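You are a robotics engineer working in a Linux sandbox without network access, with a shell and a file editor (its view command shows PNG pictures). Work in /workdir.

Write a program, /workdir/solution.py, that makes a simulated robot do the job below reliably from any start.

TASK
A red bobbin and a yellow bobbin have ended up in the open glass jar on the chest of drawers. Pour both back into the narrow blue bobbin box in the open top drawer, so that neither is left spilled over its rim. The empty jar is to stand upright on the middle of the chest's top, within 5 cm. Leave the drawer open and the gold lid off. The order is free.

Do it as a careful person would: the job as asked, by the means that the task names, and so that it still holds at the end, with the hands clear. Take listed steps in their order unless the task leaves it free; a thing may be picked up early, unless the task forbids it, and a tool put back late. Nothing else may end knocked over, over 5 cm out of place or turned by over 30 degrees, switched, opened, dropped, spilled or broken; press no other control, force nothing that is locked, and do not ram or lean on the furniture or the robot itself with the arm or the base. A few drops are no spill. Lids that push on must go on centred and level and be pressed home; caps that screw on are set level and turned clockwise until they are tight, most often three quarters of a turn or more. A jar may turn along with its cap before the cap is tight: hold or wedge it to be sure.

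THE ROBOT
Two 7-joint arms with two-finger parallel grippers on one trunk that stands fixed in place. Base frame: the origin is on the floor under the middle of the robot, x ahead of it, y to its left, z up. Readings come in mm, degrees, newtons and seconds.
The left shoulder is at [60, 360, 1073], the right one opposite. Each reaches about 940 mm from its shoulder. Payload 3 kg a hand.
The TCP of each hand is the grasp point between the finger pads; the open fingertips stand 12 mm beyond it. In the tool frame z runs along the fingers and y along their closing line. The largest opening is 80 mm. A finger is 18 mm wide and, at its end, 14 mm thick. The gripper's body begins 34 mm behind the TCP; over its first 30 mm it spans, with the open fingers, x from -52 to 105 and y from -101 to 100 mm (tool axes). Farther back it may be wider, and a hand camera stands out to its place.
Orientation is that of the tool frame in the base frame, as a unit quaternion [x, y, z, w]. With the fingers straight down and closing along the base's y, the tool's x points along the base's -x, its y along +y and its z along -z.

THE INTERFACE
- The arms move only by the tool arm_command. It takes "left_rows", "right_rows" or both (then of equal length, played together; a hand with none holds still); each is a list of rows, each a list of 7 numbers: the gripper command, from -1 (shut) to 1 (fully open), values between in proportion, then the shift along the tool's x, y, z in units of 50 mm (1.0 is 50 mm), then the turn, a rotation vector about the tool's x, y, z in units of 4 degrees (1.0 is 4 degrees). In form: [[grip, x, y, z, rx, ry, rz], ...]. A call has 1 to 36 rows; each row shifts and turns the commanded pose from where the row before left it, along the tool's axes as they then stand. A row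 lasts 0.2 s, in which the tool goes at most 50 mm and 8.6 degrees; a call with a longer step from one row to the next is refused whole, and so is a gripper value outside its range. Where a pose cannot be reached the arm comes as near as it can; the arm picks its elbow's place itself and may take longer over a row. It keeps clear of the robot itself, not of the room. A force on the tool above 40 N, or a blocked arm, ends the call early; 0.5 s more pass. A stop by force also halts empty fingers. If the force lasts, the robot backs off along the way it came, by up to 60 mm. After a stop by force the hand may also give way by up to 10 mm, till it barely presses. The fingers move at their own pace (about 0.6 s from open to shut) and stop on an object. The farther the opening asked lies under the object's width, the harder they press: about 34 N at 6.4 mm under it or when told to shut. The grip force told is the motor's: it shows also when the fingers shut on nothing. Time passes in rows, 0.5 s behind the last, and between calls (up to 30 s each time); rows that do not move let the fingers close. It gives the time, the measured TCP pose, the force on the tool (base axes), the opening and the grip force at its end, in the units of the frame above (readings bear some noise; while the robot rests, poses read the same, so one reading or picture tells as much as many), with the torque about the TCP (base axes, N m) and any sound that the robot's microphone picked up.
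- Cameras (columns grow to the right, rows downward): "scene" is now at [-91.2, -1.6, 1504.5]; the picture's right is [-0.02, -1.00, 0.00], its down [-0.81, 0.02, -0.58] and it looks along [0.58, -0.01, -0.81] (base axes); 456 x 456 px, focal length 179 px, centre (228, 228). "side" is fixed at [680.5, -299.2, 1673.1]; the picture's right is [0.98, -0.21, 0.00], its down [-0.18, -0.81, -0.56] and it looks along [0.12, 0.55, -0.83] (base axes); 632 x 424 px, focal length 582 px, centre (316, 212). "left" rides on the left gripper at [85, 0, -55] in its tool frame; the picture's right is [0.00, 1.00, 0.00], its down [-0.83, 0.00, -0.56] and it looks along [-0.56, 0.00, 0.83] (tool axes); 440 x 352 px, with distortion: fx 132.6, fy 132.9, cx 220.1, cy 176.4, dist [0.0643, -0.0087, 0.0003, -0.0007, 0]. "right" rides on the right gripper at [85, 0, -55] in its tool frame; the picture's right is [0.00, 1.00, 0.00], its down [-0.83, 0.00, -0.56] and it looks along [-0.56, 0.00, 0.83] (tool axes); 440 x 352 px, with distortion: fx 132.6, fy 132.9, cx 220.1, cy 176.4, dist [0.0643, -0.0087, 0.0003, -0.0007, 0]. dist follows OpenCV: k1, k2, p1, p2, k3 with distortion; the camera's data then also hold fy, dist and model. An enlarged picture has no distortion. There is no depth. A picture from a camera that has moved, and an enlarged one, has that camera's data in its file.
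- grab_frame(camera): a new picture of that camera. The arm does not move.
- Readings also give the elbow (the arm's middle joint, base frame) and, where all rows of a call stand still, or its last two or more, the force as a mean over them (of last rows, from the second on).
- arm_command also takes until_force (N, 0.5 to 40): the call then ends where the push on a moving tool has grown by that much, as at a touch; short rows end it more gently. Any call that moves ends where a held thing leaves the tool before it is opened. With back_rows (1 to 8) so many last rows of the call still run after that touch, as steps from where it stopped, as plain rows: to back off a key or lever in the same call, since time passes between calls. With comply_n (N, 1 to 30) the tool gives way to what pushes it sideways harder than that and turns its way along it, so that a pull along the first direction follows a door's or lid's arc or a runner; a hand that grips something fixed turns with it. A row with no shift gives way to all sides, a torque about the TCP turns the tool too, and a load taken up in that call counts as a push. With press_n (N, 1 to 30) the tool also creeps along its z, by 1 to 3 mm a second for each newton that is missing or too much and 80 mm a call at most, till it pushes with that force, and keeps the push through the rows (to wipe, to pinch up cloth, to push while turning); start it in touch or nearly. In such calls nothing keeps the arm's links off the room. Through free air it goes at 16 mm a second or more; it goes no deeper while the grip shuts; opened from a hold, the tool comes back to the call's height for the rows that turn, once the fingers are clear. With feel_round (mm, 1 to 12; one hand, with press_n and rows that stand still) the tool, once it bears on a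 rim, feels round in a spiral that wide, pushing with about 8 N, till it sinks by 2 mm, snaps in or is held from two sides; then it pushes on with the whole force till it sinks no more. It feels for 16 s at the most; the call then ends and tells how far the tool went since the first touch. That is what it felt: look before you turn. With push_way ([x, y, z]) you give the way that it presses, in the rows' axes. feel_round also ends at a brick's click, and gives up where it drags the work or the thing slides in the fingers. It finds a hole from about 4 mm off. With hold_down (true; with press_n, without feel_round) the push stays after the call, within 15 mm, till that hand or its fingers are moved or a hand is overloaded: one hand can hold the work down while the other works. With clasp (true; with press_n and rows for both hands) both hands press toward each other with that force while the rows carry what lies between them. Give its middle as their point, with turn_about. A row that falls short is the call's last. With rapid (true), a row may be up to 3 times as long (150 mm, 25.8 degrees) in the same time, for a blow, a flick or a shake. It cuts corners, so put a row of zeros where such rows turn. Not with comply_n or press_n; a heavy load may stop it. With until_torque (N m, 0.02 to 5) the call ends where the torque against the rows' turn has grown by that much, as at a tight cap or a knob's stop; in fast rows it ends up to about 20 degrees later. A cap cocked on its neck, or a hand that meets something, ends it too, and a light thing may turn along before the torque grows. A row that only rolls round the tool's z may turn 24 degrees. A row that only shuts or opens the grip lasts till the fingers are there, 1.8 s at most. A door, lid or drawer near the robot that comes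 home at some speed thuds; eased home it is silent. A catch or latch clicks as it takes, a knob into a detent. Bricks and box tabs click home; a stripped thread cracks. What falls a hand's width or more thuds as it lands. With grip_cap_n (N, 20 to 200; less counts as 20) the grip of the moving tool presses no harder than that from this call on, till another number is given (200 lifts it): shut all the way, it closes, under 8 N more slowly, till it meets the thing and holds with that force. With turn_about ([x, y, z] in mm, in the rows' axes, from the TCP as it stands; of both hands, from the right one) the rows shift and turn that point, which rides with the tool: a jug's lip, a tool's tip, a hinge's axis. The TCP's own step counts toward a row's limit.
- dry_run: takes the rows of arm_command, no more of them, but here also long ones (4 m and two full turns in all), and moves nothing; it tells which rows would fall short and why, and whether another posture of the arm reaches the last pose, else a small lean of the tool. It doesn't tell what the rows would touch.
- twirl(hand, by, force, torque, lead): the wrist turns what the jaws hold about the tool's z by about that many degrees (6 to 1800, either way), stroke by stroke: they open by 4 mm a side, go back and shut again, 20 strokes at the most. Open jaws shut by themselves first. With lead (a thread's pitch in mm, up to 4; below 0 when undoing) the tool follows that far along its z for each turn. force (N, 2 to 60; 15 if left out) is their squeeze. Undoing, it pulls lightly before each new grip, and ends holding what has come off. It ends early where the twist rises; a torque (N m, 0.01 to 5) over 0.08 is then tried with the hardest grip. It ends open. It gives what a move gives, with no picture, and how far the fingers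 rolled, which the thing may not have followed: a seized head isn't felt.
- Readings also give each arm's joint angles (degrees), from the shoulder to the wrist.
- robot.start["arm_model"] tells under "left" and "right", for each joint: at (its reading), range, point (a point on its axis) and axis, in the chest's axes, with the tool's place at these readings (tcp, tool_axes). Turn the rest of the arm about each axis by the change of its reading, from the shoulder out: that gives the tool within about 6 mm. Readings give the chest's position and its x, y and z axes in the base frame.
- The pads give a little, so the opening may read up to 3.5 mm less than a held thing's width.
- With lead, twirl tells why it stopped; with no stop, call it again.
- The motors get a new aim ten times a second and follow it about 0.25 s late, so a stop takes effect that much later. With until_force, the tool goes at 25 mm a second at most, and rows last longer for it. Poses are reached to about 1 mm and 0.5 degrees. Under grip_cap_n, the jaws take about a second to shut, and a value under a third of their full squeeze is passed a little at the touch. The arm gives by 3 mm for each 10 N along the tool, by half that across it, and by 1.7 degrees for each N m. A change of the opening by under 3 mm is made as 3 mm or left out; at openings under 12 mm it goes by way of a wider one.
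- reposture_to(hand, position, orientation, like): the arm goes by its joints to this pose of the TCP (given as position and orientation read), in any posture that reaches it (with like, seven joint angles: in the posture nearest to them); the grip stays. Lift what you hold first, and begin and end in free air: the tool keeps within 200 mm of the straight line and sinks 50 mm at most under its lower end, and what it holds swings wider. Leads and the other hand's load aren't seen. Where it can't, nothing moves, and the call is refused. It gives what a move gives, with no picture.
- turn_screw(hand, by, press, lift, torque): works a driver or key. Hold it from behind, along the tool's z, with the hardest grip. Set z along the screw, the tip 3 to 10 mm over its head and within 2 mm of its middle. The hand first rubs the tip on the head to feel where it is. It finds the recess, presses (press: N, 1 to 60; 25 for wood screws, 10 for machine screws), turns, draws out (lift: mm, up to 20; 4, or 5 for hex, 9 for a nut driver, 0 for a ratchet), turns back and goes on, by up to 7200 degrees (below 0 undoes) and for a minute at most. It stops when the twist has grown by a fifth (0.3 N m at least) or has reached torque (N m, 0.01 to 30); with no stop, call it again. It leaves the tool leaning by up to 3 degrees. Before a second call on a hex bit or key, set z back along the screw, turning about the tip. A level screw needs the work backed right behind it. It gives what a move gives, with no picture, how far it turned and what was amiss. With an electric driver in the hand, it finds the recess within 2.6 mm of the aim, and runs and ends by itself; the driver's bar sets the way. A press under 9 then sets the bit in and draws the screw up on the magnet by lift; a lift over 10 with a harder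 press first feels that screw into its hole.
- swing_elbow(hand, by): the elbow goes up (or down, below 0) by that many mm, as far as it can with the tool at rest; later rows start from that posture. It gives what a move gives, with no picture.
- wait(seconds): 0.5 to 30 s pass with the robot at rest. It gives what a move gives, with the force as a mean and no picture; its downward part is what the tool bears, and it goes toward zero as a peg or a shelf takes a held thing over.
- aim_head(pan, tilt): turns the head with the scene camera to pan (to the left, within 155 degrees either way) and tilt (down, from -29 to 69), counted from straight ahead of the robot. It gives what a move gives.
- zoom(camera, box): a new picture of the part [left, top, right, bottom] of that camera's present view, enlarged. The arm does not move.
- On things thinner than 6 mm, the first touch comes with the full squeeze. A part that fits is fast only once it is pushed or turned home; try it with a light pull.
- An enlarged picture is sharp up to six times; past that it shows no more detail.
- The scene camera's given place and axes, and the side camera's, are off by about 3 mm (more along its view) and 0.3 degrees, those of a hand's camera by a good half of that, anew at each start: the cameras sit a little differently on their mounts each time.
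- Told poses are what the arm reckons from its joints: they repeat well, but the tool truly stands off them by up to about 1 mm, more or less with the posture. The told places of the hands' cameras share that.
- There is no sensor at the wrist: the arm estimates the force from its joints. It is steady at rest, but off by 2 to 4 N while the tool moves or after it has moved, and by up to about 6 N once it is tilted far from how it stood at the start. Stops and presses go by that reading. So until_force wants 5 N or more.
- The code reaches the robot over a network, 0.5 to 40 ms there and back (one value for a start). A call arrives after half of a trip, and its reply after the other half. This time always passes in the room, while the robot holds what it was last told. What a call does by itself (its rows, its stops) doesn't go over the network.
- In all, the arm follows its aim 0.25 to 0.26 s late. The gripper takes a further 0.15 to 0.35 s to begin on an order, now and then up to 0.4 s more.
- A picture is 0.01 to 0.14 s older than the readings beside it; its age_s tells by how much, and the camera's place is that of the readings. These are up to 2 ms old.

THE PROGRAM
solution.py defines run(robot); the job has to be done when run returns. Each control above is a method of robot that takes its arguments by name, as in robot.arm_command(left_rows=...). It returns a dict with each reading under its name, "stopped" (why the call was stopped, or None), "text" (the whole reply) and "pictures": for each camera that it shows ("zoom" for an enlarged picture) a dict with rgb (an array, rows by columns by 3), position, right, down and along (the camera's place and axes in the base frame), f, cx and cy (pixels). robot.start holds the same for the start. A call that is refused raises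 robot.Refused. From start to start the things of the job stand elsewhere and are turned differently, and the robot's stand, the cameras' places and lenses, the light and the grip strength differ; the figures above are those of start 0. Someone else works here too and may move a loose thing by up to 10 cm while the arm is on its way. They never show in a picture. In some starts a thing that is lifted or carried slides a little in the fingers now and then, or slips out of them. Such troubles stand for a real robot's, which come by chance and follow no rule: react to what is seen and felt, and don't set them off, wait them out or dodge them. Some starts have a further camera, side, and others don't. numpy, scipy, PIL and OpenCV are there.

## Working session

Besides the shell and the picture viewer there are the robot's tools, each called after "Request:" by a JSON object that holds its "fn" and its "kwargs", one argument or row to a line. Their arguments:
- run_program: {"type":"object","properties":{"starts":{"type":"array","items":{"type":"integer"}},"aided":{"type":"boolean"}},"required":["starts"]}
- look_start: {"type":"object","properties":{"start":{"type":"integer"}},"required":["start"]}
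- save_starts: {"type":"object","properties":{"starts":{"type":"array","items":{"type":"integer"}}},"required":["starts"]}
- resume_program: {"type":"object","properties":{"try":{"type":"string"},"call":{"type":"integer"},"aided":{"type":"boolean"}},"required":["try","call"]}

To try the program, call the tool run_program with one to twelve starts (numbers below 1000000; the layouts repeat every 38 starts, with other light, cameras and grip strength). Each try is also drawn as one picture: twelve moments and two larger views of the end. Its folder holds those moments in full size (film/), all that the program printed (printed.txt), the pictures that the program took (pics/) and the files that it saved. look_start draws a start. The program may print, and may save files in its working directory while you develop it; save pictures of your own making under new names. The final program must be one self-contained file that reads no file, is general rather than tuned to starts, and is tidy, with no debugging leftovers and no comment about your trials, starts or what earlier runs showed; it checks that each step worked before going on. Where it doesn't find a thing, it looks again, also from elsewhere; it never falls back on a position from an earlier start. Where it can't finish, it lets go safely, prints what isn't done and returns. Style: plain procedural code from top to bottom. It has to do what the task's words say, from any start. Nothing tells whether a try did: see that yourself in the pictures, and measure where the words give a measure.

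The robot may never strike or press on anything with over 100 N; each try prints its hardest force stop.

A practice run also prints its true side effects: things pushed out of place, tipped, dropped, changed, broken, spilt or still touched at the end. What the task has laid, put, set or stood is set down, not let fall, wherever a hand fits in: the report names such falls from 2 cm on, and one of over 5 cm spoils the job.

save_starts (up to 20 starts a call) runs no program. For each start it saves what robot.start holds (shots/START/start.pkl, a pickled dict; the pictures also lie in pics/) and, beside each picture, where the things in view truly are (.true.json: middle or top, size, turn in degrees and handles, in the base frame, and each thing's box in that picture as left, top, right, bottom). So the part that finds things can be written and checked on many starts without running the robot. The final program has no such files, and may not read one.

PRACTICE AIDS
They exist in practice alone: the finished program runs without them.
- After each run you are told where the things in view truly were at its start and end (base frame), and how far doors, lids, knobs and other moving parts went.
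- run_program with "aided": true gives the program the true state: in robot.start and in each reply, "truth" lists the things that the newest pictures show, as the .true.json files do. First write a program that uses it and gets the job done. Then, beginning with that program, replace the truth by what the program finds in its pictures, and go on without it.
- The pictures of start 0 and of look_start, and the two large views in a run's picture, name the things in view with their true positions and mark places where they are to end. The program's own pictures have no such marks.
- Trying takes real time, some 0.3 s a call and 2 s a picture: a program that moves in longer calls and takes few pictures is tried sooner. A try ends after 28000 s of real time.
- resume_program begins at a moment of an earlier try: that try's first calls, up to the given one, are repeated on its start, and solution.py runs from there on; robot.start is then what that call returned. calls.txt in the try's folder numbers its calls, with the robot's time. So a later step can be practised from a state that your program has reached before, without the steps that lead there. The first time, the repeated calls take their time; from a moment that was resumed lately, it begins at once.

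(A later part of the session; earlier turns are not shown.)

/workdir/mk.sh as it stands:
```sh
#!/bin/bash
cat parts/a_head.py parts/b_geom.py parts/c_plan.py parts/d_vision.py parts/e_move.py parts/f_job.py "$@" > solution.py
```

```bash
cd /workdir && ./mk.sh && wc -l solution.py && sed -n 1,420p solution.py
```

```text
881 solution.py
"""Pour the two bobbins from the jar into the blue box in the drawer, and stand the jar mid-top.

Lengths are in mm and angles in degrees. A pose is (position, rotation matrix).
"""
import cv2
import numpy as np
from scipy.ndimage import map_coordinates
from scipy.optimize import differential_evolution
from scipy.spatial.transform import Rotation

UP = np.array([0.0, 0.0, 1.0])
CIRCLE = np.array([(np.cos(angle), np.sin(angle), 0.0) for angle in np.radians(np.arange(0, 360, 10))])

# The chest. Its frame lies on the floor under the middle of its top, x toward the wall behind it.
TOP_Z, TOP_UNDER_Z, TOP_HALF = 850.0, 828.0, np.array([210.0, 350.0])
DRAWER_Z = 635.0
FURNITURE = np.array([                    # blocks, as lowest and highest corner
    [-210, -350, 828, 210, 350, 850],     # top
    [-146, -350, 0, 210, 350, 828],       # drawer's back and carcass
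    [-511, -335, 600, -485, 335, 827],    # drawer's front
    [-511, 292, 600, 0, 310, 772],        # drawer's sides with their rails
    [-511, -310, 600, 0, -292, 772],
    [-1500, 440, 0, 300, 900, 2500],      # wall and sill on the left
    [140, -900, 990, 600, 900, 2500],     # sill and window behind
], float)

# The box: half its outer and inner length and width, its floor and its rim.
BOX_OUT, BOX_IN = np.array([57.5, 31.0]), np.array([53.0, 27.0])
BOX_FLOOR_Z, BOX_RIM_Z = 638.0, 651.0
BOX_RIM = np.array([(x, side * 29, BOX_RIM_Z) for side in (-1, 1) for x in np.linspace(-55, 55, 21)]
                   + [(side * 55, y, BOX_RIM_Z) for side in (-1, 1) for y in np.linspace(-24, 24, 10)])

# The jar. Its frame lies in the middle of its mouth, z out of the mouth.
JAR_HEIGHT, JAR_RADIUS, NECK_RADIUS = 93.0, 36.0, 28.0
RING_DEPTH, RING_RADIUS, RING_SEEN = 15.2, 29.1, 0.14
GRASP_PITCH, GRASP_MOUTH = 4.0, np.array([5.0, 0.0, 39.6])
JAR_SAG = np.array([-1.5, 0.0, 0.0, 2.0])                      # its slide in the soft pads when it is tilted
JAR_DEPTHS, JAR_RADII = [0, 10, 13, 17, 28, 93], [28, 28, 31, 31, 36, 36]
JAR_BALLS = np.array([(18, 34), (45, 39), (70, 42)], float)    # depth, radius
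FINGERTIPS = np.array([9.0, 14.0, 12.0])                       # how far the shut ones reach in the tool frame

# The hand and wrist as balls (x, y, z, radius) in the tool frame.
HAND_BALLS = np.array(
    [(0, 0, -135, 46), (0, 0, -170, 46), (0, 0, -207, 50), (0, 0, -243, 48), (35, 35, -128, 26),
     (52, 52, -125, 22), (0, 60, -130, 26), (0, 85, -122, 20), (0, -60, -128, 14),
     (92, 0, -66, 21), (62, 0, -84, 12), (-36, 0, -62, 18), (-36, 0, -84, 18)]
    + [(0, y, -55, 22) for y in (-78, -50, -18, 18, 50, 78)]
    + [(0, y, -97, 31) for y in (-72, -36, 36, 72)]
    + [(0, y, -48, 15) for y in (-88, 88)], float)
FINGER_BALLS = np.array([(0, -42, 3, 11), (0, 42, 3, 11)], float)
# The forearm and elbow as balls (back from the wrist, aside, radius).
ARM_BALLS = np.array([(0, -5, 50), (0, 35, 52), (0, 80, 52), (50, 82, 45), (100, 78, 42), (150, 50, 52),
                      (200, 10, 60), (260, 0, 62), (320, 0, 66)], float)
ELBOW_RADIUS = 115.0

POUR_TILTS = (102.0, 110.0, 118.0, 134.0, 144.0)
# Where the jar is turned to its heading and the elbow is set: in free air, well out from the shoulder.
STATION, STATION_TILT = np.array([690.0, 300.0, 940.0]), 75.0
# The arm's postures there for a heading of 90, from elbow up to elbow well in.
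ELBOW_UP = np.array([41.0, 25, -38, 108, 17, 53, -94])
ELBOW_IN = np.array([75.0, 78, -92, 103, 78, 88, -124])
HALFWAY, HALFWAY_TURN = np.array([690.0, 300.0, 990.0, 60, 45, 0]), np.array([60.0, -40, 0])

OPEN, SHUT = 1.0, -1.0
GRASP_HEADING, LIFT = 30.0, 40.0
RIGHT_REST = np.array([380.0, -420.0, 1200.0])
POSTURE_DOWN, POSTURE_LEVEL = (0, 0, 0, 120, 0, 70, 0), (50, 30, -10, 125, -105, 70, -28)
DRAWER_LOOKOUTS = np.array([(560, 300, 1150), (480, 380, 1080), (640, 200, 1100)], float)
TOP_LOOKOUTS = np.array([(590, 70, 1040), (600, 260, 1040), (700, 120, 1080)], float)
DRAWER_MIDDLE, DRAWER_HALF = np.array([-315.0, 0, DRAWER_Z]), np.array([170.0, 292.0])
TOP_PARTS = np.array([(x, y, TOP_Z + JAR_HEIGHT - RING_DEPTH) for x in (-100, 100) for y in (-170, 170)])


class Setback(Exception):
    """A step has not worked."""


# ---------------------------------------------------------------- geometry

def turn(heading, tilt=0.0, roll=0.0):
    """Rotation matrices for turns about z, the new y and the new z; the angles may be arrays."""
    angles = np.stack(np.broadcast_arrays(heading, tilt, roll), -1)
    return Rotation.from_euler("ZYZ", angles, degrees=True).as_matrix()


def apply(rotation, vector):
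    return np.einsum("...ij,...j->...i", rotation, vector)


def flip(rotation):
    return np.swapaxes(rotation, -1, -2)


def unit(vectors):
    return vectors / np.linalg.norm(vectors, axis=-1, keepdims=True)


def to_base(place, points):
    """Points given in the frame of a thing that stands at place = (x, y, yaw)."""
    return np.asarray(points, float) @ turn(place[2]).T + [place[0], place[1], 0]


def from_base(place, points):
    return (np.asarray(points, float) - [place[0], place[1], 0]) @ turn(place[2])


def tool_for(jar, hold):
    """The tool's pose that puts the jar at a pose; hold is the jar's pose in the tool frame."""
    rotation = jar[1] @ hold[1].T
    return jar[0] - apply(rotation, hold[0]), rotation


def jar_at(tool, hold):
    return tool[0] + apply(tool[1], hold[0]), tool[1] @ hold[1]


def block_gap(points, low, high):
    """Signed distance of points from an upright block."""
    beyond = np.maximum(low - points, points - high)
    return np.sqrt((np.maximum(beyond, 0) ** 2).sum(-1)) + np.minimum(beyond.max(-1), 0)


# ---------------------------------------------------------------- the arm's model

def arm_model(start):
    """The left arm's joints and tool in the base frame."""
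    told = start["arm_model"]["left"]
    origin, axes = np.array(start["chest position"]), np.array(start["chest axes"])
    return {"at": np.array(told["at"]), "range": np.array(told["range"]),
            "point": np.array(told["point"]) @ axes + origin, "axis": np.array(told["axis"]) @ axes,
            "tcp": np.array(told["tcp"]) @ axes + origin, "tool": (np.array(told["tool_axes"]) @ axes).T}


def arm_links(arm, joints):
    """For rows of joint angles: the tool's pose, and a point on and the direction of each axis."""
    rotation, shift, points, axes = np.eye(3), np.zeros(3), [], []
    for k, (point, axis) in enumerate(zip(arm["point"], arm["axis"])):
        step = Rotation.from_rotvec(np.outer(joints[:, k] - arm["at"][k], axis), degrees=True).as_matrix()
        shift = shift + apply(rotation, point - step @ point)
        rotation = rotation @ step
        points.append(rotation @ point + shift)
        axes.append(rotation @ axis)
    return (rotation @ arm["tcp"] + shift, rotation @ arm["tool"]), np.stack(points, 1), np.stack(axes, 1)


def arm_follow(arm, joints, tool, rounds=2):
    """The joint angles after a short move to a tool pose, made with the least joint motion."""
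    for _ in range(rounds):
        (position, rotation), points, axes = arm_links(arm, joints)
        jacobian = np.concatenate([np.cross(axes, position[:, None] - points) / 1000, axes], 2)
        error = np.hstack([(tool[0] - position) / 1000, Rotation.from_matrix(tool[1] @ flip(rotation)).as_rotvec()])
        weights = np.linalg.solve(flip(jacobian) @ jacobian + 2e-4 * np.eye(6), error[..., None])
        joints = joints + np.degrees(jacobian @ weights)[..., 0]
    return joints


def arm_gaps(arm, joints, tool, carried, chest):
    """For rows of joint angles: the least gap of the arm and the balls that it carries to the
    furniture, and the joints' least margin, lessened where the tool falls short of its pose."""
    (position, rotation), points, axes = arm_links(arm, joints)
    hand = position[:, None] + carried[:, :3] @ flip(rotation)
    forearm = points[:, 4:5] + ARM_BALLS[:, :1] * axes[:, 4:5] - ARM_BALLS[:, 1:2] * axes[:, 5:6]
    balls = from_base(chest, np.concatenate([hand, forearm, points[:, 3:4]], 1))
    radii = np.r_[carried[:, 3], ARM_BALLS[:, 2], ELBOW_RADIUS]
    furniture = np.min([block_gap(balls, block[:3], block[3:]) for block in FURNITURE], 0) - radii
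    # A straight wrist counts as a limit: near it the forearm may swing round to either side.
    margin = np.c_[joints - arm["range"][:, 0], arm["range"][:, 1] - joints, joints[:, 5]].min(1)
    short = np.linalg.norm(position - tool[0], axis=1)
    return furniture.min(1), margin - np.maximum(short - 3, 0)


def hand_gap(tool, balls, box):
    """For rows of tool poses: the least gap of the hand's balls to the box and the drawer's floor."""
    hand = tool[0][:, None] + balls[:, :3] @ flip(tool[1])
    over_box = block_gap(from_base(box, hand), np.r_[-BOX_OUT, 0], np.r_[BOX_OUT, BOX_RIM_Z])
    return (np.minimum(over_box, hand[..., 2] - DRAWER_Z) - balls[:, 3]).min(1)


def box_gap(tool, hold, box):
    """For rows of tool poses: the least gap of the hand and the jar to the box and the drawer's floor."""
    mouth, axes = jar_at(tool, hold)
    rim = (to_base(box, BOX_RIM) - mouth[:, None]) @ axes
    depth = -rim[..., 2]
    jar_gap = np.maximum(np.hypot(rim[..., 0], rim[..., 1]) - np.interp(depth, JAR_DEPTHS, JAR_RADII),
                         np.maximum(-depth, depth - JAR_HEIGHT))
    return np.minimum(hand_gap(tool, np.vstack([HAND_BALLS, FINGER_BALLS]), box), jar_gap.min(1))


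# ---------------------------------------------------------------- planning the pour
# The jar's state is a row (lip x, y, z, heading, tilt, roll): the lip is the lowest point of the
# mouth, the heading is the way it pours, and the roll turns the hand about the jar's axis.

def jar_pose(state):
    state = np.asarray(state, float)
    heading, tilt, roll = state[..., 3], state[..., 4], state[..., 5]
    return state[..., :3] - NECK_RADIUS * turn(heading, tilt)[..., 0], turn(heading, tilt, roll)


def blend(states, counts):
    """The states on straight lines between the given ones, so many on each line, without the first."""
    return [a + (b - a) * k / n for a, b, n in zip(states, states[1:], counts) for k in range(1, n + 1)]


def pour_states(choice, chest, box):
    """For rows of the pour's free numbers: the states of the way into the drawer, and of the pour.

    The lip draws back as the jar tilts, so that the second bobbin doesn't land on the first.
    """
    heading, roll_0, roll_1, along_0, across_0, along_1, across_1, z_mid, z_early, z_late, back, _ = choice.T
    same = np.ones(len(choice))
    pour = []
    for tilt, share, early, late in zip(POUR_TILTS, (0, 0, 0, 1, 1), (1, 0.5, 0, 0, 0), (0, 0, 0, 0, 1)):
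        lip = to_base(box, np.c_[along_0 + (along_1 - along_0) * share, across_0 + (across_1 - across_0) * share,
                                 z_mid + z_early * early + z_late * late])
        roll = roll_0 + (roll_1 - roll_0) * (tilt - POUR_TILTS[0]) / np.ptp(POUR_TILTS)
        pour.append(np.c_[lip, heading, tilt * same, roll])
    low = np.c_[pour[0][:, :3] - np.outer(back, turn(chest[2])[:, 0]) + 40 * UP, heading, 85 * same, roll_0]
    high = np.c_[low[:, :2], STATION[2] * same, heading, STATION_TILT * same, 0 * same]
    return [np.c_[np.outer(same, STATION), high[:, 3:]], high, low, (low + pour[0]) / 2], pour


def station_posture(arm, tool, heading, elbow):
    """The joint angles for rows of tool poses at the station, with the elbow in by a share of its way."""
    joints = ELBOW_UP + np.outer(elbow, ELBOW_IN - ELBOW_UP)
    joints[:, 6] += heading - 90
    return arm_follow(arm, joints, tool, rounds=3)


def pour_gaps(choice, arm, hold, chest, box):
    """Along the whole pour of each choice: the least gap to the furniture, joint margin and gap to the box."""
    way_in, pour = pour_states(choice, chest, box)
    jar_balls = np.c_[hold[0] - np.outer(JAR_BALLS[:, 0], hold[1][:, 2]), JAR_BALLS[:, 1]]
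    carried = np.vstack([HAND_BALLS, FINGER_BALLS, jar_balls])
    joints, gaps = station_posture(arm, tool_for(jar_pose(way_in[0]), hold), choice[:, 0], choice[:, -1]), []
    for state in blend(way_in + pour, [3, 6, 1, 2, 1, 1, 2, 1]):
        tool = tool_for(jar_pose(state), hold)
        joints = arm_follow(arm, joints, tool)
        gaps.append((*arm_gaps(arm, joints, tool, carried, chest), box_gap(tool, hold, box)))
    return np.min(gaps, 0)


def landing(choice, box):
    """For each choice: how far inside the box the bobbins land, how far the first and the second
    can run before they meet its wall, and how far the lip draws away between them."""
    way = turn(choice[:, 0] - box[2])[:, :2, 0]
    lips = choice[:, 3:5], choice[:, 5:7]
    inside = np.min([BOX_IN - np.abs(lip + ahead * way) for lip in lips for ahead in (8, 24)], (0, 2))
    runs = [((BOX_IN - lip * np.sign(way)) / (np.abs(way) + 1e-6)).min(1) for lip in lips]
    drift = lips[1] - lips[0]
    return inside, *runs, np.linalg.norm(drift, axis=1) - np.maximum((drift * way).sum(1), 0)


def plan_pour(arm, hold, chest, box, near=None):
    """Search for the pour that lands the bobbins most safely and keeps the arm clear; with near,
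    only among pours much like that one."""
    def cost(choices):
        choice = choices.T
        furniture, joint, low = pour_gaps(choice, arm, hold, chest, box)
        inside, first_run, second_run, drift = landing(choice, box)
        lacks = [(22 - furniture) / 4, 12 - furniture, (5 - low) * 1.5, (16 - joint) / 3, (21 - inside) / 3,
                 12 - inside, (72 - first_run) / 8, (60 - second_run) / 10, (20 - drift) / 8,
                 (choice[:, 7] - BOX_RIM_Z - 8) / 4]
        height = choice[:, 7] - BOX_FLOOR_Z + 0.3 * choice[:, 8] + 0.1 * choice[:, 9]
        return sum(np.maximum(lack, 0) ** 2 for lack in lacks) + height / 2.5 + np.abs(choice[:, 1] - choice[:, 2]) / 50

    bounds = np.array([(45, 290), (-70, 70), (-70, 70), (-42, 42), (-17, 17), (-42, 42), (-17, 17),
                       (BOX_FLOOR_Z + 8, BOX_FLOOR_Z + 45), (0, 25), (0, 35), (-30, 110), (0, 1)], float)
    if near is None:
        regions = [np.vstack([headings, bounds[1:]]) for headings in ((45, 110), (110, 190), (190, 290))]
    else:
        reach = [8, 10, 10, 10, 5, 10, 5, 25, 10, 20, 15, 0]
        regions = [np.clip(near[:, None] + np.outer(reach, [-1, 1]), bounds[:, :1], bounds[:, 1:])]
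    found = [differential_evolution(cost, region, strategy="randtobest1bin", popsize=10, x0=near, tol=0,
                                    maxiter=60 if near is None else 30, mutation=(0.4, 0.9), recombination=0.9,
                                    polish=False, vectorized=True, updating="deferred", seed=0) for region in regions]
    best = min(found, key=lambda result: result.fun).x
    if np.any(pour_gaps(best[None], arm, hold, chest, box)[:, 0] < [5, 2, 1]) or landing(best[None], box)[0][0] < 8:
        raise Setback("there is no room to pour")
    return best


def hand_turn(angles):
    """The tool's rotation for rows of (heading, lean, roll). With no lean or roll the fingers point down,
    and the camera is on the side of the heading."""
    return turn(angles[..., 0], 90, angles[..., 2]) @ turn(0, 90 + angles[..., 1], 180)


def plan_fetch(arm, chest, box, spot, floor, opening, angles):
    """Plan how to grasp a thing at a spot over a floor, with one of the headings, leans and rolls in angles.
    Give the tool's swing at the station, the posture to take after it, and the tool's path from there."""
    choices = np.stack(np.meshgrid(*angles, (-5, 0, 5), (-50, 0, 50, 100), (0.1, 0.45, 0.75)), -1).reshape(-1, 6)
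    heading, lean, roll, aside, back, elbow = choices.T
    rotation = hand_turn(choices)
    forward, lowest = rotation[:, :, 2], np.abs(rotation[:, 2]) @ (FINGERTIPS + [0, opening / 2, 0])
    aim = spot + aside[:, None] * rotation[:, :, 0]
    grasp = aim + forward * (np.maximum(floor + 2 + lowest - aim[:, 2], 0) / forward[:, 2])[:, None]
    near = grasp - 50 * forward
    low = near - np.outer(back, turn(chest[2])[:, 0])
    station = np.broadcast_to(STATION + 70 * UP, low.shape)
    points = [station, low * [1, 1, 0] + station * UP, low, near, grasp]

    fingers = [(x, side * (opening / 2 + 7), z, 7.5) for x in (-3, 3) for side in (-1, 1) for z in (5, -5, -15)]
    hand = np.vstack([HAND_BALLS, fingers])
    carried = np.vstack([hand, [(side * opening / 4, 0, 0, opening / 2 - 12) for side in (-1, 1)]])
    posture = station_posture(arm, (station, rotation), heading, elbow)
    joints, gaps = posture, []
    for point in [station] + blend(points, [3, 8, 2, 5]):
        joints = arm_follow(arm, joints, (point, rotation))
        gaps.append((*arm_gaps(arm, joints, (point, rotation), carried, chest), hand_gap((point, rotation), hand, box)))
    furniture, joint, below = np.moveaxis(gaps, 0, -1)
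    fits = (furniture.min(1) > 5) & (joint.min(1) > 3) & (below.min(1) > 0.5)
    if not fits.any():
        raise Setback("there is no room for the hand")
    lacks = np.maximum(np.hstack([22 - furniture, (16 - joint) / 2, (7 - below) * 3]), 0)
    effort = np.abs(np.c_[heading - np.median(heading), choices[:, 1:5]]) @ [0.025, 0.3, 0.5, 0.6, 0.02]
    best = np.argmin(np.where(fits, (lacks ** 2).sum(1) / 15 + effort, np.inf))
    swing = [(station[0], turned) for turned in hand_turn(np.linspace(HALFWAY_TURN, choices[best, :3], 9))]
    return swing, posture[best], [(point[best], rotation[best]) for point in points]


# ---------------------------------------------------------------- seeing

def tinted(picture):
    """The picture with maps of colour that don't depend on brightness."""
    red, green, blue = np.moveaxis(np.log(cv2.GaussianBlur(np.float32(picture["rgb"]), (0, 0), 0.7) + 12), -1, 0)
    return {**picture, "position": np.array(picture["position"]),
            "warm": red - (green + blue) / 2, "green": green - (red + blue) / 2, "gold": green - blue}


def project(view, points):
    """The column and the row where each point shows in the view."""
    axes = np.transpose([view["right"], view["down"], view["along"]])
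    x, y, z = np.moveaxis((points - view["position"]) @ axes, -1, 0)
    x, y = x / np.maximum(z, 1e-3), y / np.maximum(z, 1e-3)
    k1, k2 = view.get("dist", [0, 0])[:2]
    square = np.minimum(x * x + y * y, 4)
    stretch = 1 + k1 * square + k2 * square ** 2
    return view["cx"] - 0.5 + view["f"] * x * stretch, view["cy"] - 0.5 + view.get("fy", view["f"]) * y * stretch


def sample(view, tint, points):
    """The tint where each point shows in the view; nan where it doesn't show."""
    return map_coordinates(view[tint], project(view, points)[::-1], order=1, cval=np.nan)


def look(robot):
    return tinted(robot.grab_frame(camera="left")["pictures"]["left"])


def enlarge(robot, view, middle, reach):
    """An enlarged picture of what lies within reach of a point on its level."""
    pixels = np.transpose(project(view, middle + reach * CIRCLE))
    size = np.array(view["warm"].shape[::-1])
    low, high = np.clip(pixels.min(0), 0, size - 20), np.clip(pixels.max(0), 20, size)
    return tinted(robot.zoom(camera="left", box=[*map(int, low), *map(int, high)])["pictures"]["zoom"])


def without_jar(view, jar):
    """The view with the held jar blanked out."""
    outline = np.vstack([34 * CIRCLE, 42 * CIRCLE - 20 * UP, 42 * CIRCLE - JAR_HEIGHT * UP]) @ jar[1].T + jar[0]
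    hull = cv2.convexHull(np.int32(np.transpose(project(view, outline))))
    return {**view, "warm": cv2.fillConvexPoly(view["warm"].copy(), hull, np.nan)}


def contrast(difference, full):
    """The mean of differences in tint, each as a share of a full one; what doesn't show counts as none."""
    return np.tanh(np.nan_to_num(difference) / full).mean(-1)


def search(score, middle, spans, steps, rounds=5):
    """The numbers with the best score within spans of the middle, and that score; coarse to fine."""
    middle, spans, steps = (np.array(numbers, float) for numbers in (middle, spans, steps))
    for _ in range(rounds + 1):
        lines = [np.linspace(-span, span, 1 + 2 * round(span / step)) for span, step in zip(spans, steps)]
        grid = middle + np.stack(np.meshgrid(*lines), -1).reshape(-1, len(middle))
        scores = np.concatenate([score(part) for part in np.array_split(grid, 1 + len(grid) // 2000)])
        middle, spans, steps = grid[scores.argmax()], np.minimum(spans, steps), steps / 2
    return middle, scores.max()


def block_score(view, places, half, low, high, width, full):
    """How much warmer (full < 0: cooler) than its surround an upright block is at each place (x, y, yaw)."""
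    share = np.linspace(-0.85, 0.85, 12)
    corners = np.vstack([np.c_[share, np.ones(12)], np.c_[np.ones(12), share]])
    corners = np.c_[np.vstack([corners, -corners]), np.zeros(48)]
    axes = flip(turn(places[:, 2]))
    points = np.c_[places[:, :2], np.zeros(len(places))][:, None] + corners * [*half, 0] @ axes
    outward = np.trunc(corners) @ axes
    points[..., 2] = np.where(((view["position"] - points) * outward).sum(-1) > 0, low, high)
    back = view["position"] - points
    pixel = np.linalg.norm(back, axis=-1, keepdims=True) / view["f"]
    across = unit(np.cross(np.cross(UP, outward), back)) * (width + 1.3 * pixel)
    return contrast(sample(view, "warm", points - across) - sample(view, "warm", points + across), full)


def ring_score(view, mouths, axes):
    """How well the jar's gold ring shows for each pose of the jar."""
    points = mouths[:, None] + (RING_RADIUS * CIRCLE - RING_DEPTH * UP) @ flip(axes)
    across = unit(np.cross(np.cross(UP, CIRCLE) @ flip(axes), view["position"] - points))
    tint = [sample(view, "gold", points + offset * across) for offset in (-6, -1, 1, 6)]
    return contrast((tint[1] + tint[2]) / 2 - np.maximum(tint[0], tint[3]), 0.4)


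def find_chest(view):
    def score(width):
        return lambda places: block_score(view, places, TOP_HALF, TOP_UNDER_Z, TOP_Z, width, 0.2)
    rough, _ = search(score(12), (880, 290, 0), (200, 180, 12), (20, 20, 4), rounds=1)
    return search(score(0), rough, (16, 16, 3), (4, 4, 1))


def find_box(view, middle, spans):
    """The box's place (x, y, yaw) within spans of the middle, whose yaw it keeps to within 90."""
    def score(width):
        return lambda places: block_score(view, places, BOX_OUT, DRAWER_Z, BOX_RIM_Z, width, -0.12)
    rough, _ = search(score(7), middle, (*spans, 84), (12, 12, 14), rounds=1)
    return max((search(score(0), place, (9, 9, 9), (3, 3, 3)) for place in (rough, middle)), key=lambda fit: fit[1])


def find_jar(view, middle, spans):
    """Where the jar stands upright on the chest, within spans of the middle."""
```

```bash
cd /workdir && sed -n 420,881p solution.py
```

```text
    """Where the jar stands upright on the chest, within spans of the middle."""
    def score(spots):
        return ring_score(view, np.c_[spots, np.full(len(spots), TOP_Z + JAR_HEIGHT)], np.eye(3))
    return search(score, middle[:2], spans, (3, 3), rounds=3)


def lying(places, floor):
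    """The poses of a jar that lies on a floor, for rows of the place (x, y, heading) of its middle."""
    axes = turn(places[..., 2], 90)
    return places * [1, 1, 0] + (floor + JAR_RADIUS) * UP + JAR_HEIGHT / 2 * axes[..., 2], axes


def find_lying_jar(view, middle):
    """The place of a jar that lies near a point of a floor, by its ring and the green outline of its body."""
    def score(places):
        mouths, axes = lying(places, middle[2])
        spine = mouths[:, None] - np.arange(30, 90, 8)[:, None] * axes[:, None, :, 2]
        across = unit(np.cross(axes[:, None, :, 2], view["position"] - spine))
        inner, outer = (sample(view, "green", np.hstack([spine - radius * across, spine + radius * across]))
                        for radius in (JAR_RADIUS - 3, JAR_RADIUS + 3))
        return ring_score(view, mouths, axes) + contrast(inner - outer, 0.06) / 2
    return search(score, (*middle[:2], 180), (52, 52, 175), (4, 4, 10), rounds=4)


def hold_with(slide):
    """The jar's pose in the tool frame, for rows of its slide (x, y, z, pitch) from where it was grasped."""
    rotation = flip(turn(0, GRASP_PITCH + 90 + slide[..., 3], 180))
    return apply(rotation, GRASP_MOUTH) + slide[..., :3], rotation


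def find_slide(view, tool):
    """The held jar's slide. A ring that faces the camera fits two pitches; the smaller is the likelier."""
    def score(slides):
        return ring_score(view, *jar_at(tool, hold_with(slides))) - np.abs(slides[:, 3]) / 1000
    return search(score, (-12, 0, 0, 4), (30, 3, 18, 24), (3, 3, 3, 8), rounds=4)


def flat_grid(half):
    """Points a mm apart on a rectangle round the origin."""
    x, y = np.meshgrid(*(np.arange(-reach, reach + 1.0) for reach in half))
    return np.stack([x, y, 0 * x], -1)


def tinted_spots(view, tint, grid, full, radius, count):
    """The points of the grid where a disc has most of a tint beyond the rest, and what share of full that is."""
    values = sample(view, tint, grid)
    share = np.clip(np.nan_to_num(values - np.nanmedian(values)) / full, 0, 1)
    share = cv2.morphologyEx(share, cv2.MORPH_CLOSE, cv2.getStructuringElement(cv2.MORPH_ELLIPSE, (7, 7)))
    disc = cv2.getStructuringElement(cv2.MORPH_ELLIPSE, (2 * radius + 1,) * 2)
    spots = []
    for _ in range(count):
        filled = cv2.filter2D(share, -1, disc / disc.sum(), borderType=cv2.BORDER_CONSTANT)
        _, best, _, (column, row) = cv2.minMaxLoc(filled)
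        spots.append((grid[row, column], best))
        cv2.circle(share, (column, row), radius * 3 // 2, 0, -1)
    return spots


def find_stray(view, box, grid):
    """The point of a grid on the drawer's floor that looks most like a bobbin outside the box, and how much so."""
    over_box = np.all(np.abs(from_base(box, grid)[..., :2]) < BOX_OUT, -1, keepdims=True)
    return tinted_spots(view, "warm", np.where(over_box, np.nan, grid), 0.15, 9, 1)[0]


def find_bobbins(view, box):
    """How many bobbins lie side by side in the box, and where the plainest of them is."""
    grid = to_base(box, flat_grid(BOX_IN) + BOX_RIM_Z * UP)
    spots = tinted_spots(view, "warm", grid, 0.2, 9, 2)
    # Two that stand on edge show both threads, however close together they are.
    warm, gold = (tint - np.median(tint) for tint in (sample(view, "warm", grid), sample(view, "gold", grid)))
    both_threads = min(np.sum(warm - gold > 0.5), np.sum(gold > 0.6)) > 80
    return 2 if both_threads else sum(share > 0.55 for _, share in spots), spots[0][0]


# ---------------------------------------------------------------- moving
# "now" is a dict that always holds the robot's newest readings.

def note(now, reading):
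    """Keep the readings of a move, which must not have been stopped."""
    now.update(reading)
    if reading["stopped"]:
        raise Setback(reading["stopped"])


def tool_pose(now, hand="left"):
    return np.array(now[hand + "_position"], float), Rotation.from_quat(now[hand + "_orientation"]).as_matrix()


def rows_through(pose, poses, grip, step, spin):
    """Rows that lead from a pose through others, at most step mm and spin degrees a row."""
    rows = []
    for goal in poses:
        shift, twist = goal[0] - pose[0], Rotation.from_matrix(pose[1].T @ goal[1]).as_rotvec(degrees=True)
        count = int(np.ceil(max(1, np.linalg.norm(shift) / step - 0.1, np.linalg.norm(twist) / spin - 0.1)))
        for k in range(count):
            axes = pose[1] @ Rotation.from_rotvec(twist * k / count, degrees=True).as_matrix()
            rows.append([grip, *(shift @ axes / count / 50).tolist(), *(twist / count / 4).tolist()])
        pose = goal
    return rows


def move(robot, now, poses, grip, step=35.0, spin=6.0, hand="left", **stops):
    """Move a tool through the poses."""
    rows = rows_through(tool_pose(now, hand), poses, grip, step, spin)
    for first in range(0, len(rows), 36):
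        note(now, robot.arm_command(**{hand + "_rows": rows[first:first + 36]}, **stops))
    if np.linalg.norm(tool_pose(now, hand)[0] - poses[-1][0]) > 15:
        raise Setback("the arm fell short of its aim")


def lower(robot, now, most):
    """Lower what the hand holds straight down; tell whether it has come to bear on something."""
    position, rotation = tool_pose(now)
    rows = rows_through((position, rotation), [(position - most * UP, rotation)], SHUT, most / 14, 1)
    now.update(robot.arm_command(left_rows=rows, until_force=6))
    return bool(now["stopped"])


def set_fingers(robot, now, grip):
    note(now, robot.arm_command(left_rows=[[grip, 0, 0, 0, 0, 0, 0]] * 2))


def jar_path(hold, states):
    """The tool's poses that take the held jar through the states."""
    counts = [int(1 + np.abs(b - a)[3:].max() // 10) for a, b in zip(states, states[1:])]
    return [tool_for(jar_pose(state), hold) for state in states[:1] + blend(states, counts)]


def take_posture(robot, now, pose, joints):
    """Go to a pose through free air, in the posture nearest to the joint angles."""
    note(now, robot.reposture_to(hand="left", position=pose[0].tolist(), like=list(map(float, joints)),
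                                 orientation=Rotation.from_matrix(pose[1]).as_quat().tolist()))


def swing_to(robot, now, joints):
    """Take another posture, in steps so that the tool stays where it is."""
    pose, first = tool_pose(now), np.array(now["left_joint angles"])
    for between in blend([first, joints], [int(1 + np.abs(joints - first).max() // 25)]):
        take_posture(robot, now, pose, between)


def retrace(robot, now, path, grip=SHUT):
    """Go back to the start of a path from its pose that is nearest, and try again if stopped."""
    for tries_left in (2, 1, 0):
        position, rotation = tool_pose(now)
        apart = [np.linalg.norm(position - pose[0]) + 200 * np.linalg.norm(rotation - pose[1]) for pose in path]
        try:
            return move(robot, now, path[np.argmin(apart)::-1], grip, step=25, spin=5)
        except Setback:
            if not tries_left:
                raise


# ---------------------------------------------------------------- the steps of the job

def upright(spot, above=0.0, behind=0.0):
    """The state of a jar that is upright over a spot of the top, with the hand at its side."""
    lip = np.r_[spot[:2], TOP_Z + JAR_HEIGHT + above] + (NECK_RADIUS - behind) * turn(GRASP_HEADING)[:, 0]
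    return np.r_[lip, GRASP_HEADING, 0, 0]


def beside(spot, above=0.0, behind=0.0):
    """The tool's pose for grasping a jar that stands on a spot, raised and drawn back."""
    return tool_for(jar_pose(upright(spot, above, behind)), hold_with(np.zeros(4)))


def holds_jar(now, by_body=False):
    """Whether the fingers' opening fits the jar, or with by_body its body rather than its neck."""
    return (65 if by_body else 45) < now["left_opening"] < 77


def see_hold(view, now):
    """The jar's pose in the tool frame."""
    slide, score = find_slide(view, tool_pose(now))
    if score < 0.25 or not holds_jar(now):
        raise Setback("the jar isn't seen in the fingers")
    return hold_with(slide)


def withdraw(robot, now):
    """Open the hand and draw it back and up from the top."""
    set_fingers(robot, now, OPEN)
    position, rotation = tool_pose(now)
    back = turn(GRASP_HEADING)[:, 0] * -65
    move(robot, now, [(position + back, rotation), (position + 1.6 * back + 80 * UP, rotation)], OPEN, step=15)


def look_down(robot, now, point):
    """A picture from above a point of the top or of the drawer."""
    position = np.array([min(point[0] + 30, 700), point[1], max(point[2] + 300, 1020)])
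    take_posture(robot, now, (position, turn(0, 180)), POSTURE_DOWN)
    return look(robot)


def survey(robot, now):
    """Look down on the drawer and give the places of the chest and of the box."""
    move(robot, now, [(RIGHT_REST, tool_pose(now, "right")[1])], OPEN, step=45, hand="right")
    if now["left_position"][2] < 975:
        withdraw(robot, now)
    for spot in DRAWER_LOOKOUTS:
        take_posture(robot, now, (spot, turn(0, 180)), POSTURE_DOWN)
        view = look(robot)
        chest, chest_score = find_chest(view)
        box, box_score = find_box(view, np.r_[to_base(chest, DRAWER_MIDDLE)[:2], 0], (160, 280))
        if chest_score > 0.25 and box_score > 0.3:
            return chest, box
    raise Setback("the chest with the box in its drawer isn't seen")


def seek_jar(robot, now, chest):
    """Search the top part by part, from one lookout after the other, and give the upright jar's spot, or None."""
    for spot in TOP_LOOKOUTS:
        take_posture(robot, now, (spot, beside(spot)[1]), POSTURE_LEVEL)
        view = look(robot)
        for part in to_base(chest, TOP_PARTS):
            jar, score = find_jar(enlarge(robot, view, part, 250), part, (130, 200))
            if score > RING_SEEN:
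                return jar
    return None


def set_down(robot, now, spot):
    """Lower the held jar onto a spot of the top until it is seen to stand level there."""
    for _ in range(5):
        hold = see_hold(look(robot), now)
        mouth, axes = jar_at(tool_pose(now), hold)
        if mouth[2] < TOP_Z + JAR_HEIGHT + 6 and axes[2, 2] > np.cos(np.radians(8)):
            return
        move(robot, now, [tool_for(jar_pose(upright(spot, LIFT)), hold)], SHUT)
        move(robot, now, [tool_for(jar_pose(upright(spot, 15)), see_hold(look(robot), now))], SHUT, step=15)
        lower(robot, now, 28)


def pick_jar(robot, now, chest):
    """Grasp the upright jar from the side, lift it and give its hold, or None if there is none to take.
    Look at each step of the way, since it may be moved, and begin again if it slides down in the fingers."""
    jar = None
    for _ in range(6):
        jar = seek_jar(robot, now, chest) if jar is None else jar
        if jar is None:
            break
        for above, behind, step, leeway in ((80, 110, 35, 20), (0, 65, 25, 12), (0, 0, 10, 10)):
            move(robot, now, [beside(jar, above, behind)], OPEN, step)
            seen, score = find_jar(look(robot), jar, (120, 120))
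            if score < RING_SEEN or np.linalg.norm(seen - jar) > leeway:
                break
            jar = seen
        else:
            move(robot, now, [beside(jar)], OPEN, step=5)
            set_fingers(robot, now, SHUT)
            now.update(robot.arm_command(left_rows=rows_through(tool_pose(now), [beside(jar, LIFT)], SHUT, 10, 5)))
            if holds_jar(now, by_body=True):
                return see_hold(look(robot), now)
            if holds_jar(now):
                set_down(robot, now, jar)
        if not above:
            withdraw(robot, now)
        jar = seen if score >= RING_SEEN else None
    return None


def refit_pour(robot, now, arm, chest, box, choice):
    """Look at the held jar and the box from near by, and fit the pour to them."""
    if not holds_jar(now, by_body=True):
        raise Setback("the jar has slid down in the fingers")
    view = look(robot)
    hold = see_hold(view, now)
    seen, score = find_box(without_jar(view, jar_at(tool_pose(now), hold)), box, (110, 110))
    along, across, _ = np.abs(from_base(box, seen))
    # A faint find may lack both ends of the box: it confirms the place, but doesn't better it.
    plain = score > 0.28
    if score < 0.1 or max(across, abs(seen[2] - box[2])) > 15 or along > (15 if plain else 40):
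        raise Setback("the box isn't where it was")
    box = seen if plain else box
    return hold, box, plan_pour(arm, hold, chest, box, near=choice)


def pour_route(choice, chest, box):
    """The states of the way in and of the pour, and those of the way back, which lies a little higher."""
    way_in, pour = ([state[0] for state in states] for states in pour_states(choice[None], chest, box))
    return way_in, pour, way_in[-1:] + [state + [0, 0, 12, 0, 0, 0] for state in pour]


def tip_out(robot, now, hold, pour, shake):
    """Tilt the jar slowly over the box, and shake it to help a bobbin past its shoulder."""
    move(robot, now, [tool_for(jar_pose(pour[0]), hold)], SHUT, step=12, spin=3)
    sway = np.r_[shake * turn(pour[0][3])[:, 0], 0, 0, 0]
    for states in (pour[:-1], pour[-2:]):
        move(robot, now, jar_path(hold, states), SHUT, step=6, spin=1.5)
        middle = states[-1] + [0, 0, 2, 0, 0, 0]
        move(robot, now, jar_path(hold, [middle] + [middle + sway, middle - sway] * 3 + [middle]), SHUT)


def jar_is_empty(robot, now):
    """Look into the held jar through its mouth."""
    view = look(robot)
    mouth, axes = jar_at(tool_pose(now), see_hold(view, now))
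    grid = flat_grid((23, 23))
    grid[np.linalg.norm(grid, axis=-1) > 23] = np.nan
    return tinted_spots(view, "warm", (grid - RING_DEPTH * UP) @ axes.T + mouth, 0.15, 4, 1)[0][1] < 0.3


def pour_bobbins(robot, now, arm, hold, chest, box, choice):
    """Take the jar into the drawer, pour, and bring it out again; tell whether it is seen to be empty."""
    way_in, pour, way_back = pour_route(choice, chest, box)
    lifted = upright(jar_at(tool_pose(now), hold)[0], LIFT)
    move(robot, now, jar_path(hold, [lifted, HALFWAY, way_in[0]]), SHUT)
    joints = np.array(now["left_joint angles"])
    try:
        swing_to(robot, now, station_posture(arm, tool_for(jar_pose(way_in[:1]), hold), choice[0], choice[-1])[0])
        move(robot, now, jar_path(hold, way_in[:2]), SHUT)
        hold, box, choice = refit_pour(robot, now, arm, chest, box, choice)
        way_in, pour, way_back = pour_route(choice, chest, box)
        move(robot, now, jar_path(hold, way_in[1:]), SHUT, step=30)
        for shake in (5, 7, 9):
            hold, box, choice = refit_pour(robot, now, arm, chest, box, choice)
            way_in, pour, way_back = pour_route(choice, chest, box)
            tip_out(robot, now, hold, pour, shake)
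            retrace(robot, now, jar_path(hold, way_back))
            if jar_is_empty(robot, now):
                return True
        return False
    finally:
        retrace(robot, now, jar_path(hold, way_in + way_back[1:]))
        swing_to(robot, now, joints)
        move(robot, now, jar_path(hold, [way_in[0], HALFWAY]), SHUT)


def stand_jar(robot, now, chest):
    """Set the held jar down on the middle of the top, let go, and see that it stands there."""
    set_down(robot, now, chest)
    withdraw(robot, now)
    jar, score = find_jar(look(robot), chest, (120, 120))
    if score < RING_SEEN or np.linalg.norm(jar - chest[:2]) > 35:
        raise Setback("the jar isn't seen upright on the middle of the top")


def see_bobbins(robot, now, box):
    """Look into the box from above, and again from aside unless both bobbins show. Give its place,
    how many bobbins lie side by side in it, and where the plainest of them is."""
    for aside in (0, -100):
        middle = np.r_[box[:2], BOX_RIM_Z]
        view = enlarge(robot, look_down(robot, now, middle + [0, aside, 0]), middle, 110)
        box, score = find_box(view, box, (50, 50))
        if score < 0.25:
            raise Setback("the box isn't where it was")
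        count, spot = find_bobbins(view, box)
        if count == 2:
            break
    return box, count, spot


def fetch(robot, now, arm, chest, box, spot, floor, opening, angles):
    """Grasp a thing that lies at a spot over a floor, and bring it out to the station."""
    swing, posture, path = plan_fetch(arm, chest, box, spot, floor, opening, angles)
    grip = opening / 40 - 1
    move(robot, now, swing, grip)
    joints = np.array(now["left_joint angles"])
    try:
        swing_to(robot, now, posture)
        move(robot, now, path[:-1], grip, step=25)
        move(robot, now, path[-1:], grip, step=5, until_force=10)
        grip = SHUT
        set_fingers(robot, now, grip)
    finally:
        retrace(robot, now, path, grip)
        swing_to(robot, now, joints)
        move(robot, now, swing[::-1], grip)


def seek_lying_jar(robot, now, chest):
    """Search the top and the drawer from above, and give the place of a jar that lies there and its floor."""
    for middle, half in ((TOP_Z * UP, TOP_HALF - 5), (DRAWER_MIDDLE, DRAWER_HALF - 5)):
        for aside in (140, -140):
            view = look_down(robot, now, to_base(chest, middle + [0, aside, 0]))
            spots = tinted_spots(view, "green", to_base(chest, middle + flat_grid(half)), 0.06, 30, 2)
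            fits = [find_lying_jar(enlarge(robot, view, spot, 150), spot) for spot, _ in spots]
            place, score = max(fits, key=lambda fit: fit[1])
            if score > 0.36:
                return place, middle[2]
    raise Setback("the jar isn't seen")


def pick_lying_jar(robot, now, arm, chest, box):
    """Take up a jar that has fallen over, with the camera on the side of its mouth."""
    place, floor = seek_lying_jar(robot, now, chest)
    mouth, axes = lying(place, floor)
    angles = (place[2] + 30) % 360 - 30 + np.array([-8, 0, 8]), GRASP_PITCH + np.arange(0, 28, 9), np.arange(-36, 37, 9)
    fetch(robot, now, arm, chest, box, mouth - GRASP_MOUTH[2] * axes[:, 2], floor, 80, angles)
    if not holds_jar(now):
        raise Setback("the lying jar isn't in the fingers")


def seek_stray(robot, now, chest, box):
    """Search the drawer's floor half by half, and give the spot of a bobbin that lies there, or None."""
    for aside in (125, -125):
        middle = DRAWER_MIDDLE + [0, aside, 10]
        part = to_base(chest, middle)
        view = look_down(robot, now, part)
        spot, _ = find_stray(enlarge(robot, view, part, 210), box, to_base(chest, middle + flat_grid((150, 150))))
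        spot, share = find_stray(enlarge(robot, view, spot, 80), box, spot + flat_grid((30, 30)))
        if share > 0.35:
            return spot
    return None


def return_bobbin(robot, now, arm, chest, box, spot, floor):
    """Pick up a bobbin that lies beside the box or over its rim, and put it into the jar to be poured again."""
    fetch(robot, now, arm, chest, box, spot, floor, 40, (np.arange(15, 300, 15), np.arange(-40, 33, 8), [0]))
    if now["left_opening"] < 6:
        raise Setback("no bobbin is in the fingers")
    move(robot, now, [beside(chest, 80, 110)], SHUT)
    jar, score = find_jar(look(robot), chest, (120, 120))
    if score < RING_SEEN:
        raise Setback("the jar isn't where it was")
    rotation = hand_turn(np.array([GRASP_HEADING, -60, 0]))
    over = np.r_[jar, TOP_Z + JAR_HEIGHT + 16] - 8 * rotation[:, 2]
    move(robot, now, [(over + 20 * UP, rotation), (over, rotation)], SHUT, step=15)
    withdraw(robot, now)


def run(robot):
    now, arm = dict(robot.start), arm_model(robot.start)
    emptied, stood, inside = False, False, 0
    # After a setback, a jar still in the hand is stood first. The last two attempts only put things in order.
    for attempts_left in range(9, -1, -1):
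        try:
            if not holds_jar(now):
                chest, box = survey(robot, now)
                if attempts_left > 1 and not (emptied and stood):
                    choice = None if emptied else plan_pour(arm, hold_with(JAR_SAG), chest, box)
                    stood = False
                    hold = pick_jar(robot, now, chest)
                    if hold is None:
                        pick_lying_jar(robot, now, arm, chest, box)
                    else:
                        emptied = emptied or pour_bobbins(robot, now, arm, hold, chest, box, choice)
            if holds_jar(now):
                stand_jar(robot, now, chest)
                stood = True
            box, inside, spot = see_bobbins(robot, now, box)
            if stood and (inside == 2 or attempts_left < 3):
                break
            if stood:
                # With the jar empty and none beside the box, a lone bobbin in it may hide the other.
                stray = seek_stray(robot, now, chest, box)
                if stray is not None or emptied and inside:
                    spot, floor = (spot, BOX_RIM_Z) if stray is None else (stray, DRAWER_Z)
                    return_bobbin(robot, now, arm, chest, box, np.r_[spot[:2], floor + 10], floor)
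                    emptied = False
        except (Setback, robot.Refused) as setback:
            print("Setback:", setback)
            now.update(robot.wait(seconds=1))
            if now["left_position"][2] < TOP_Z:
                print("The hand can't be drawn out of the drawer.")
                break
    if holds_jar(now) and lower(robot, now, 140):
        robot.arm_command(left_rows=[[OPEN, 0, 0, 0, 0, 0, 0]] * 2)
    if inside < 2:
        print(f"Not done: {inside} of the two bobbins seen lying in the box.")
    if not stood:
        print("Not done: the jar doesn't stand on the middle of the top.")
```

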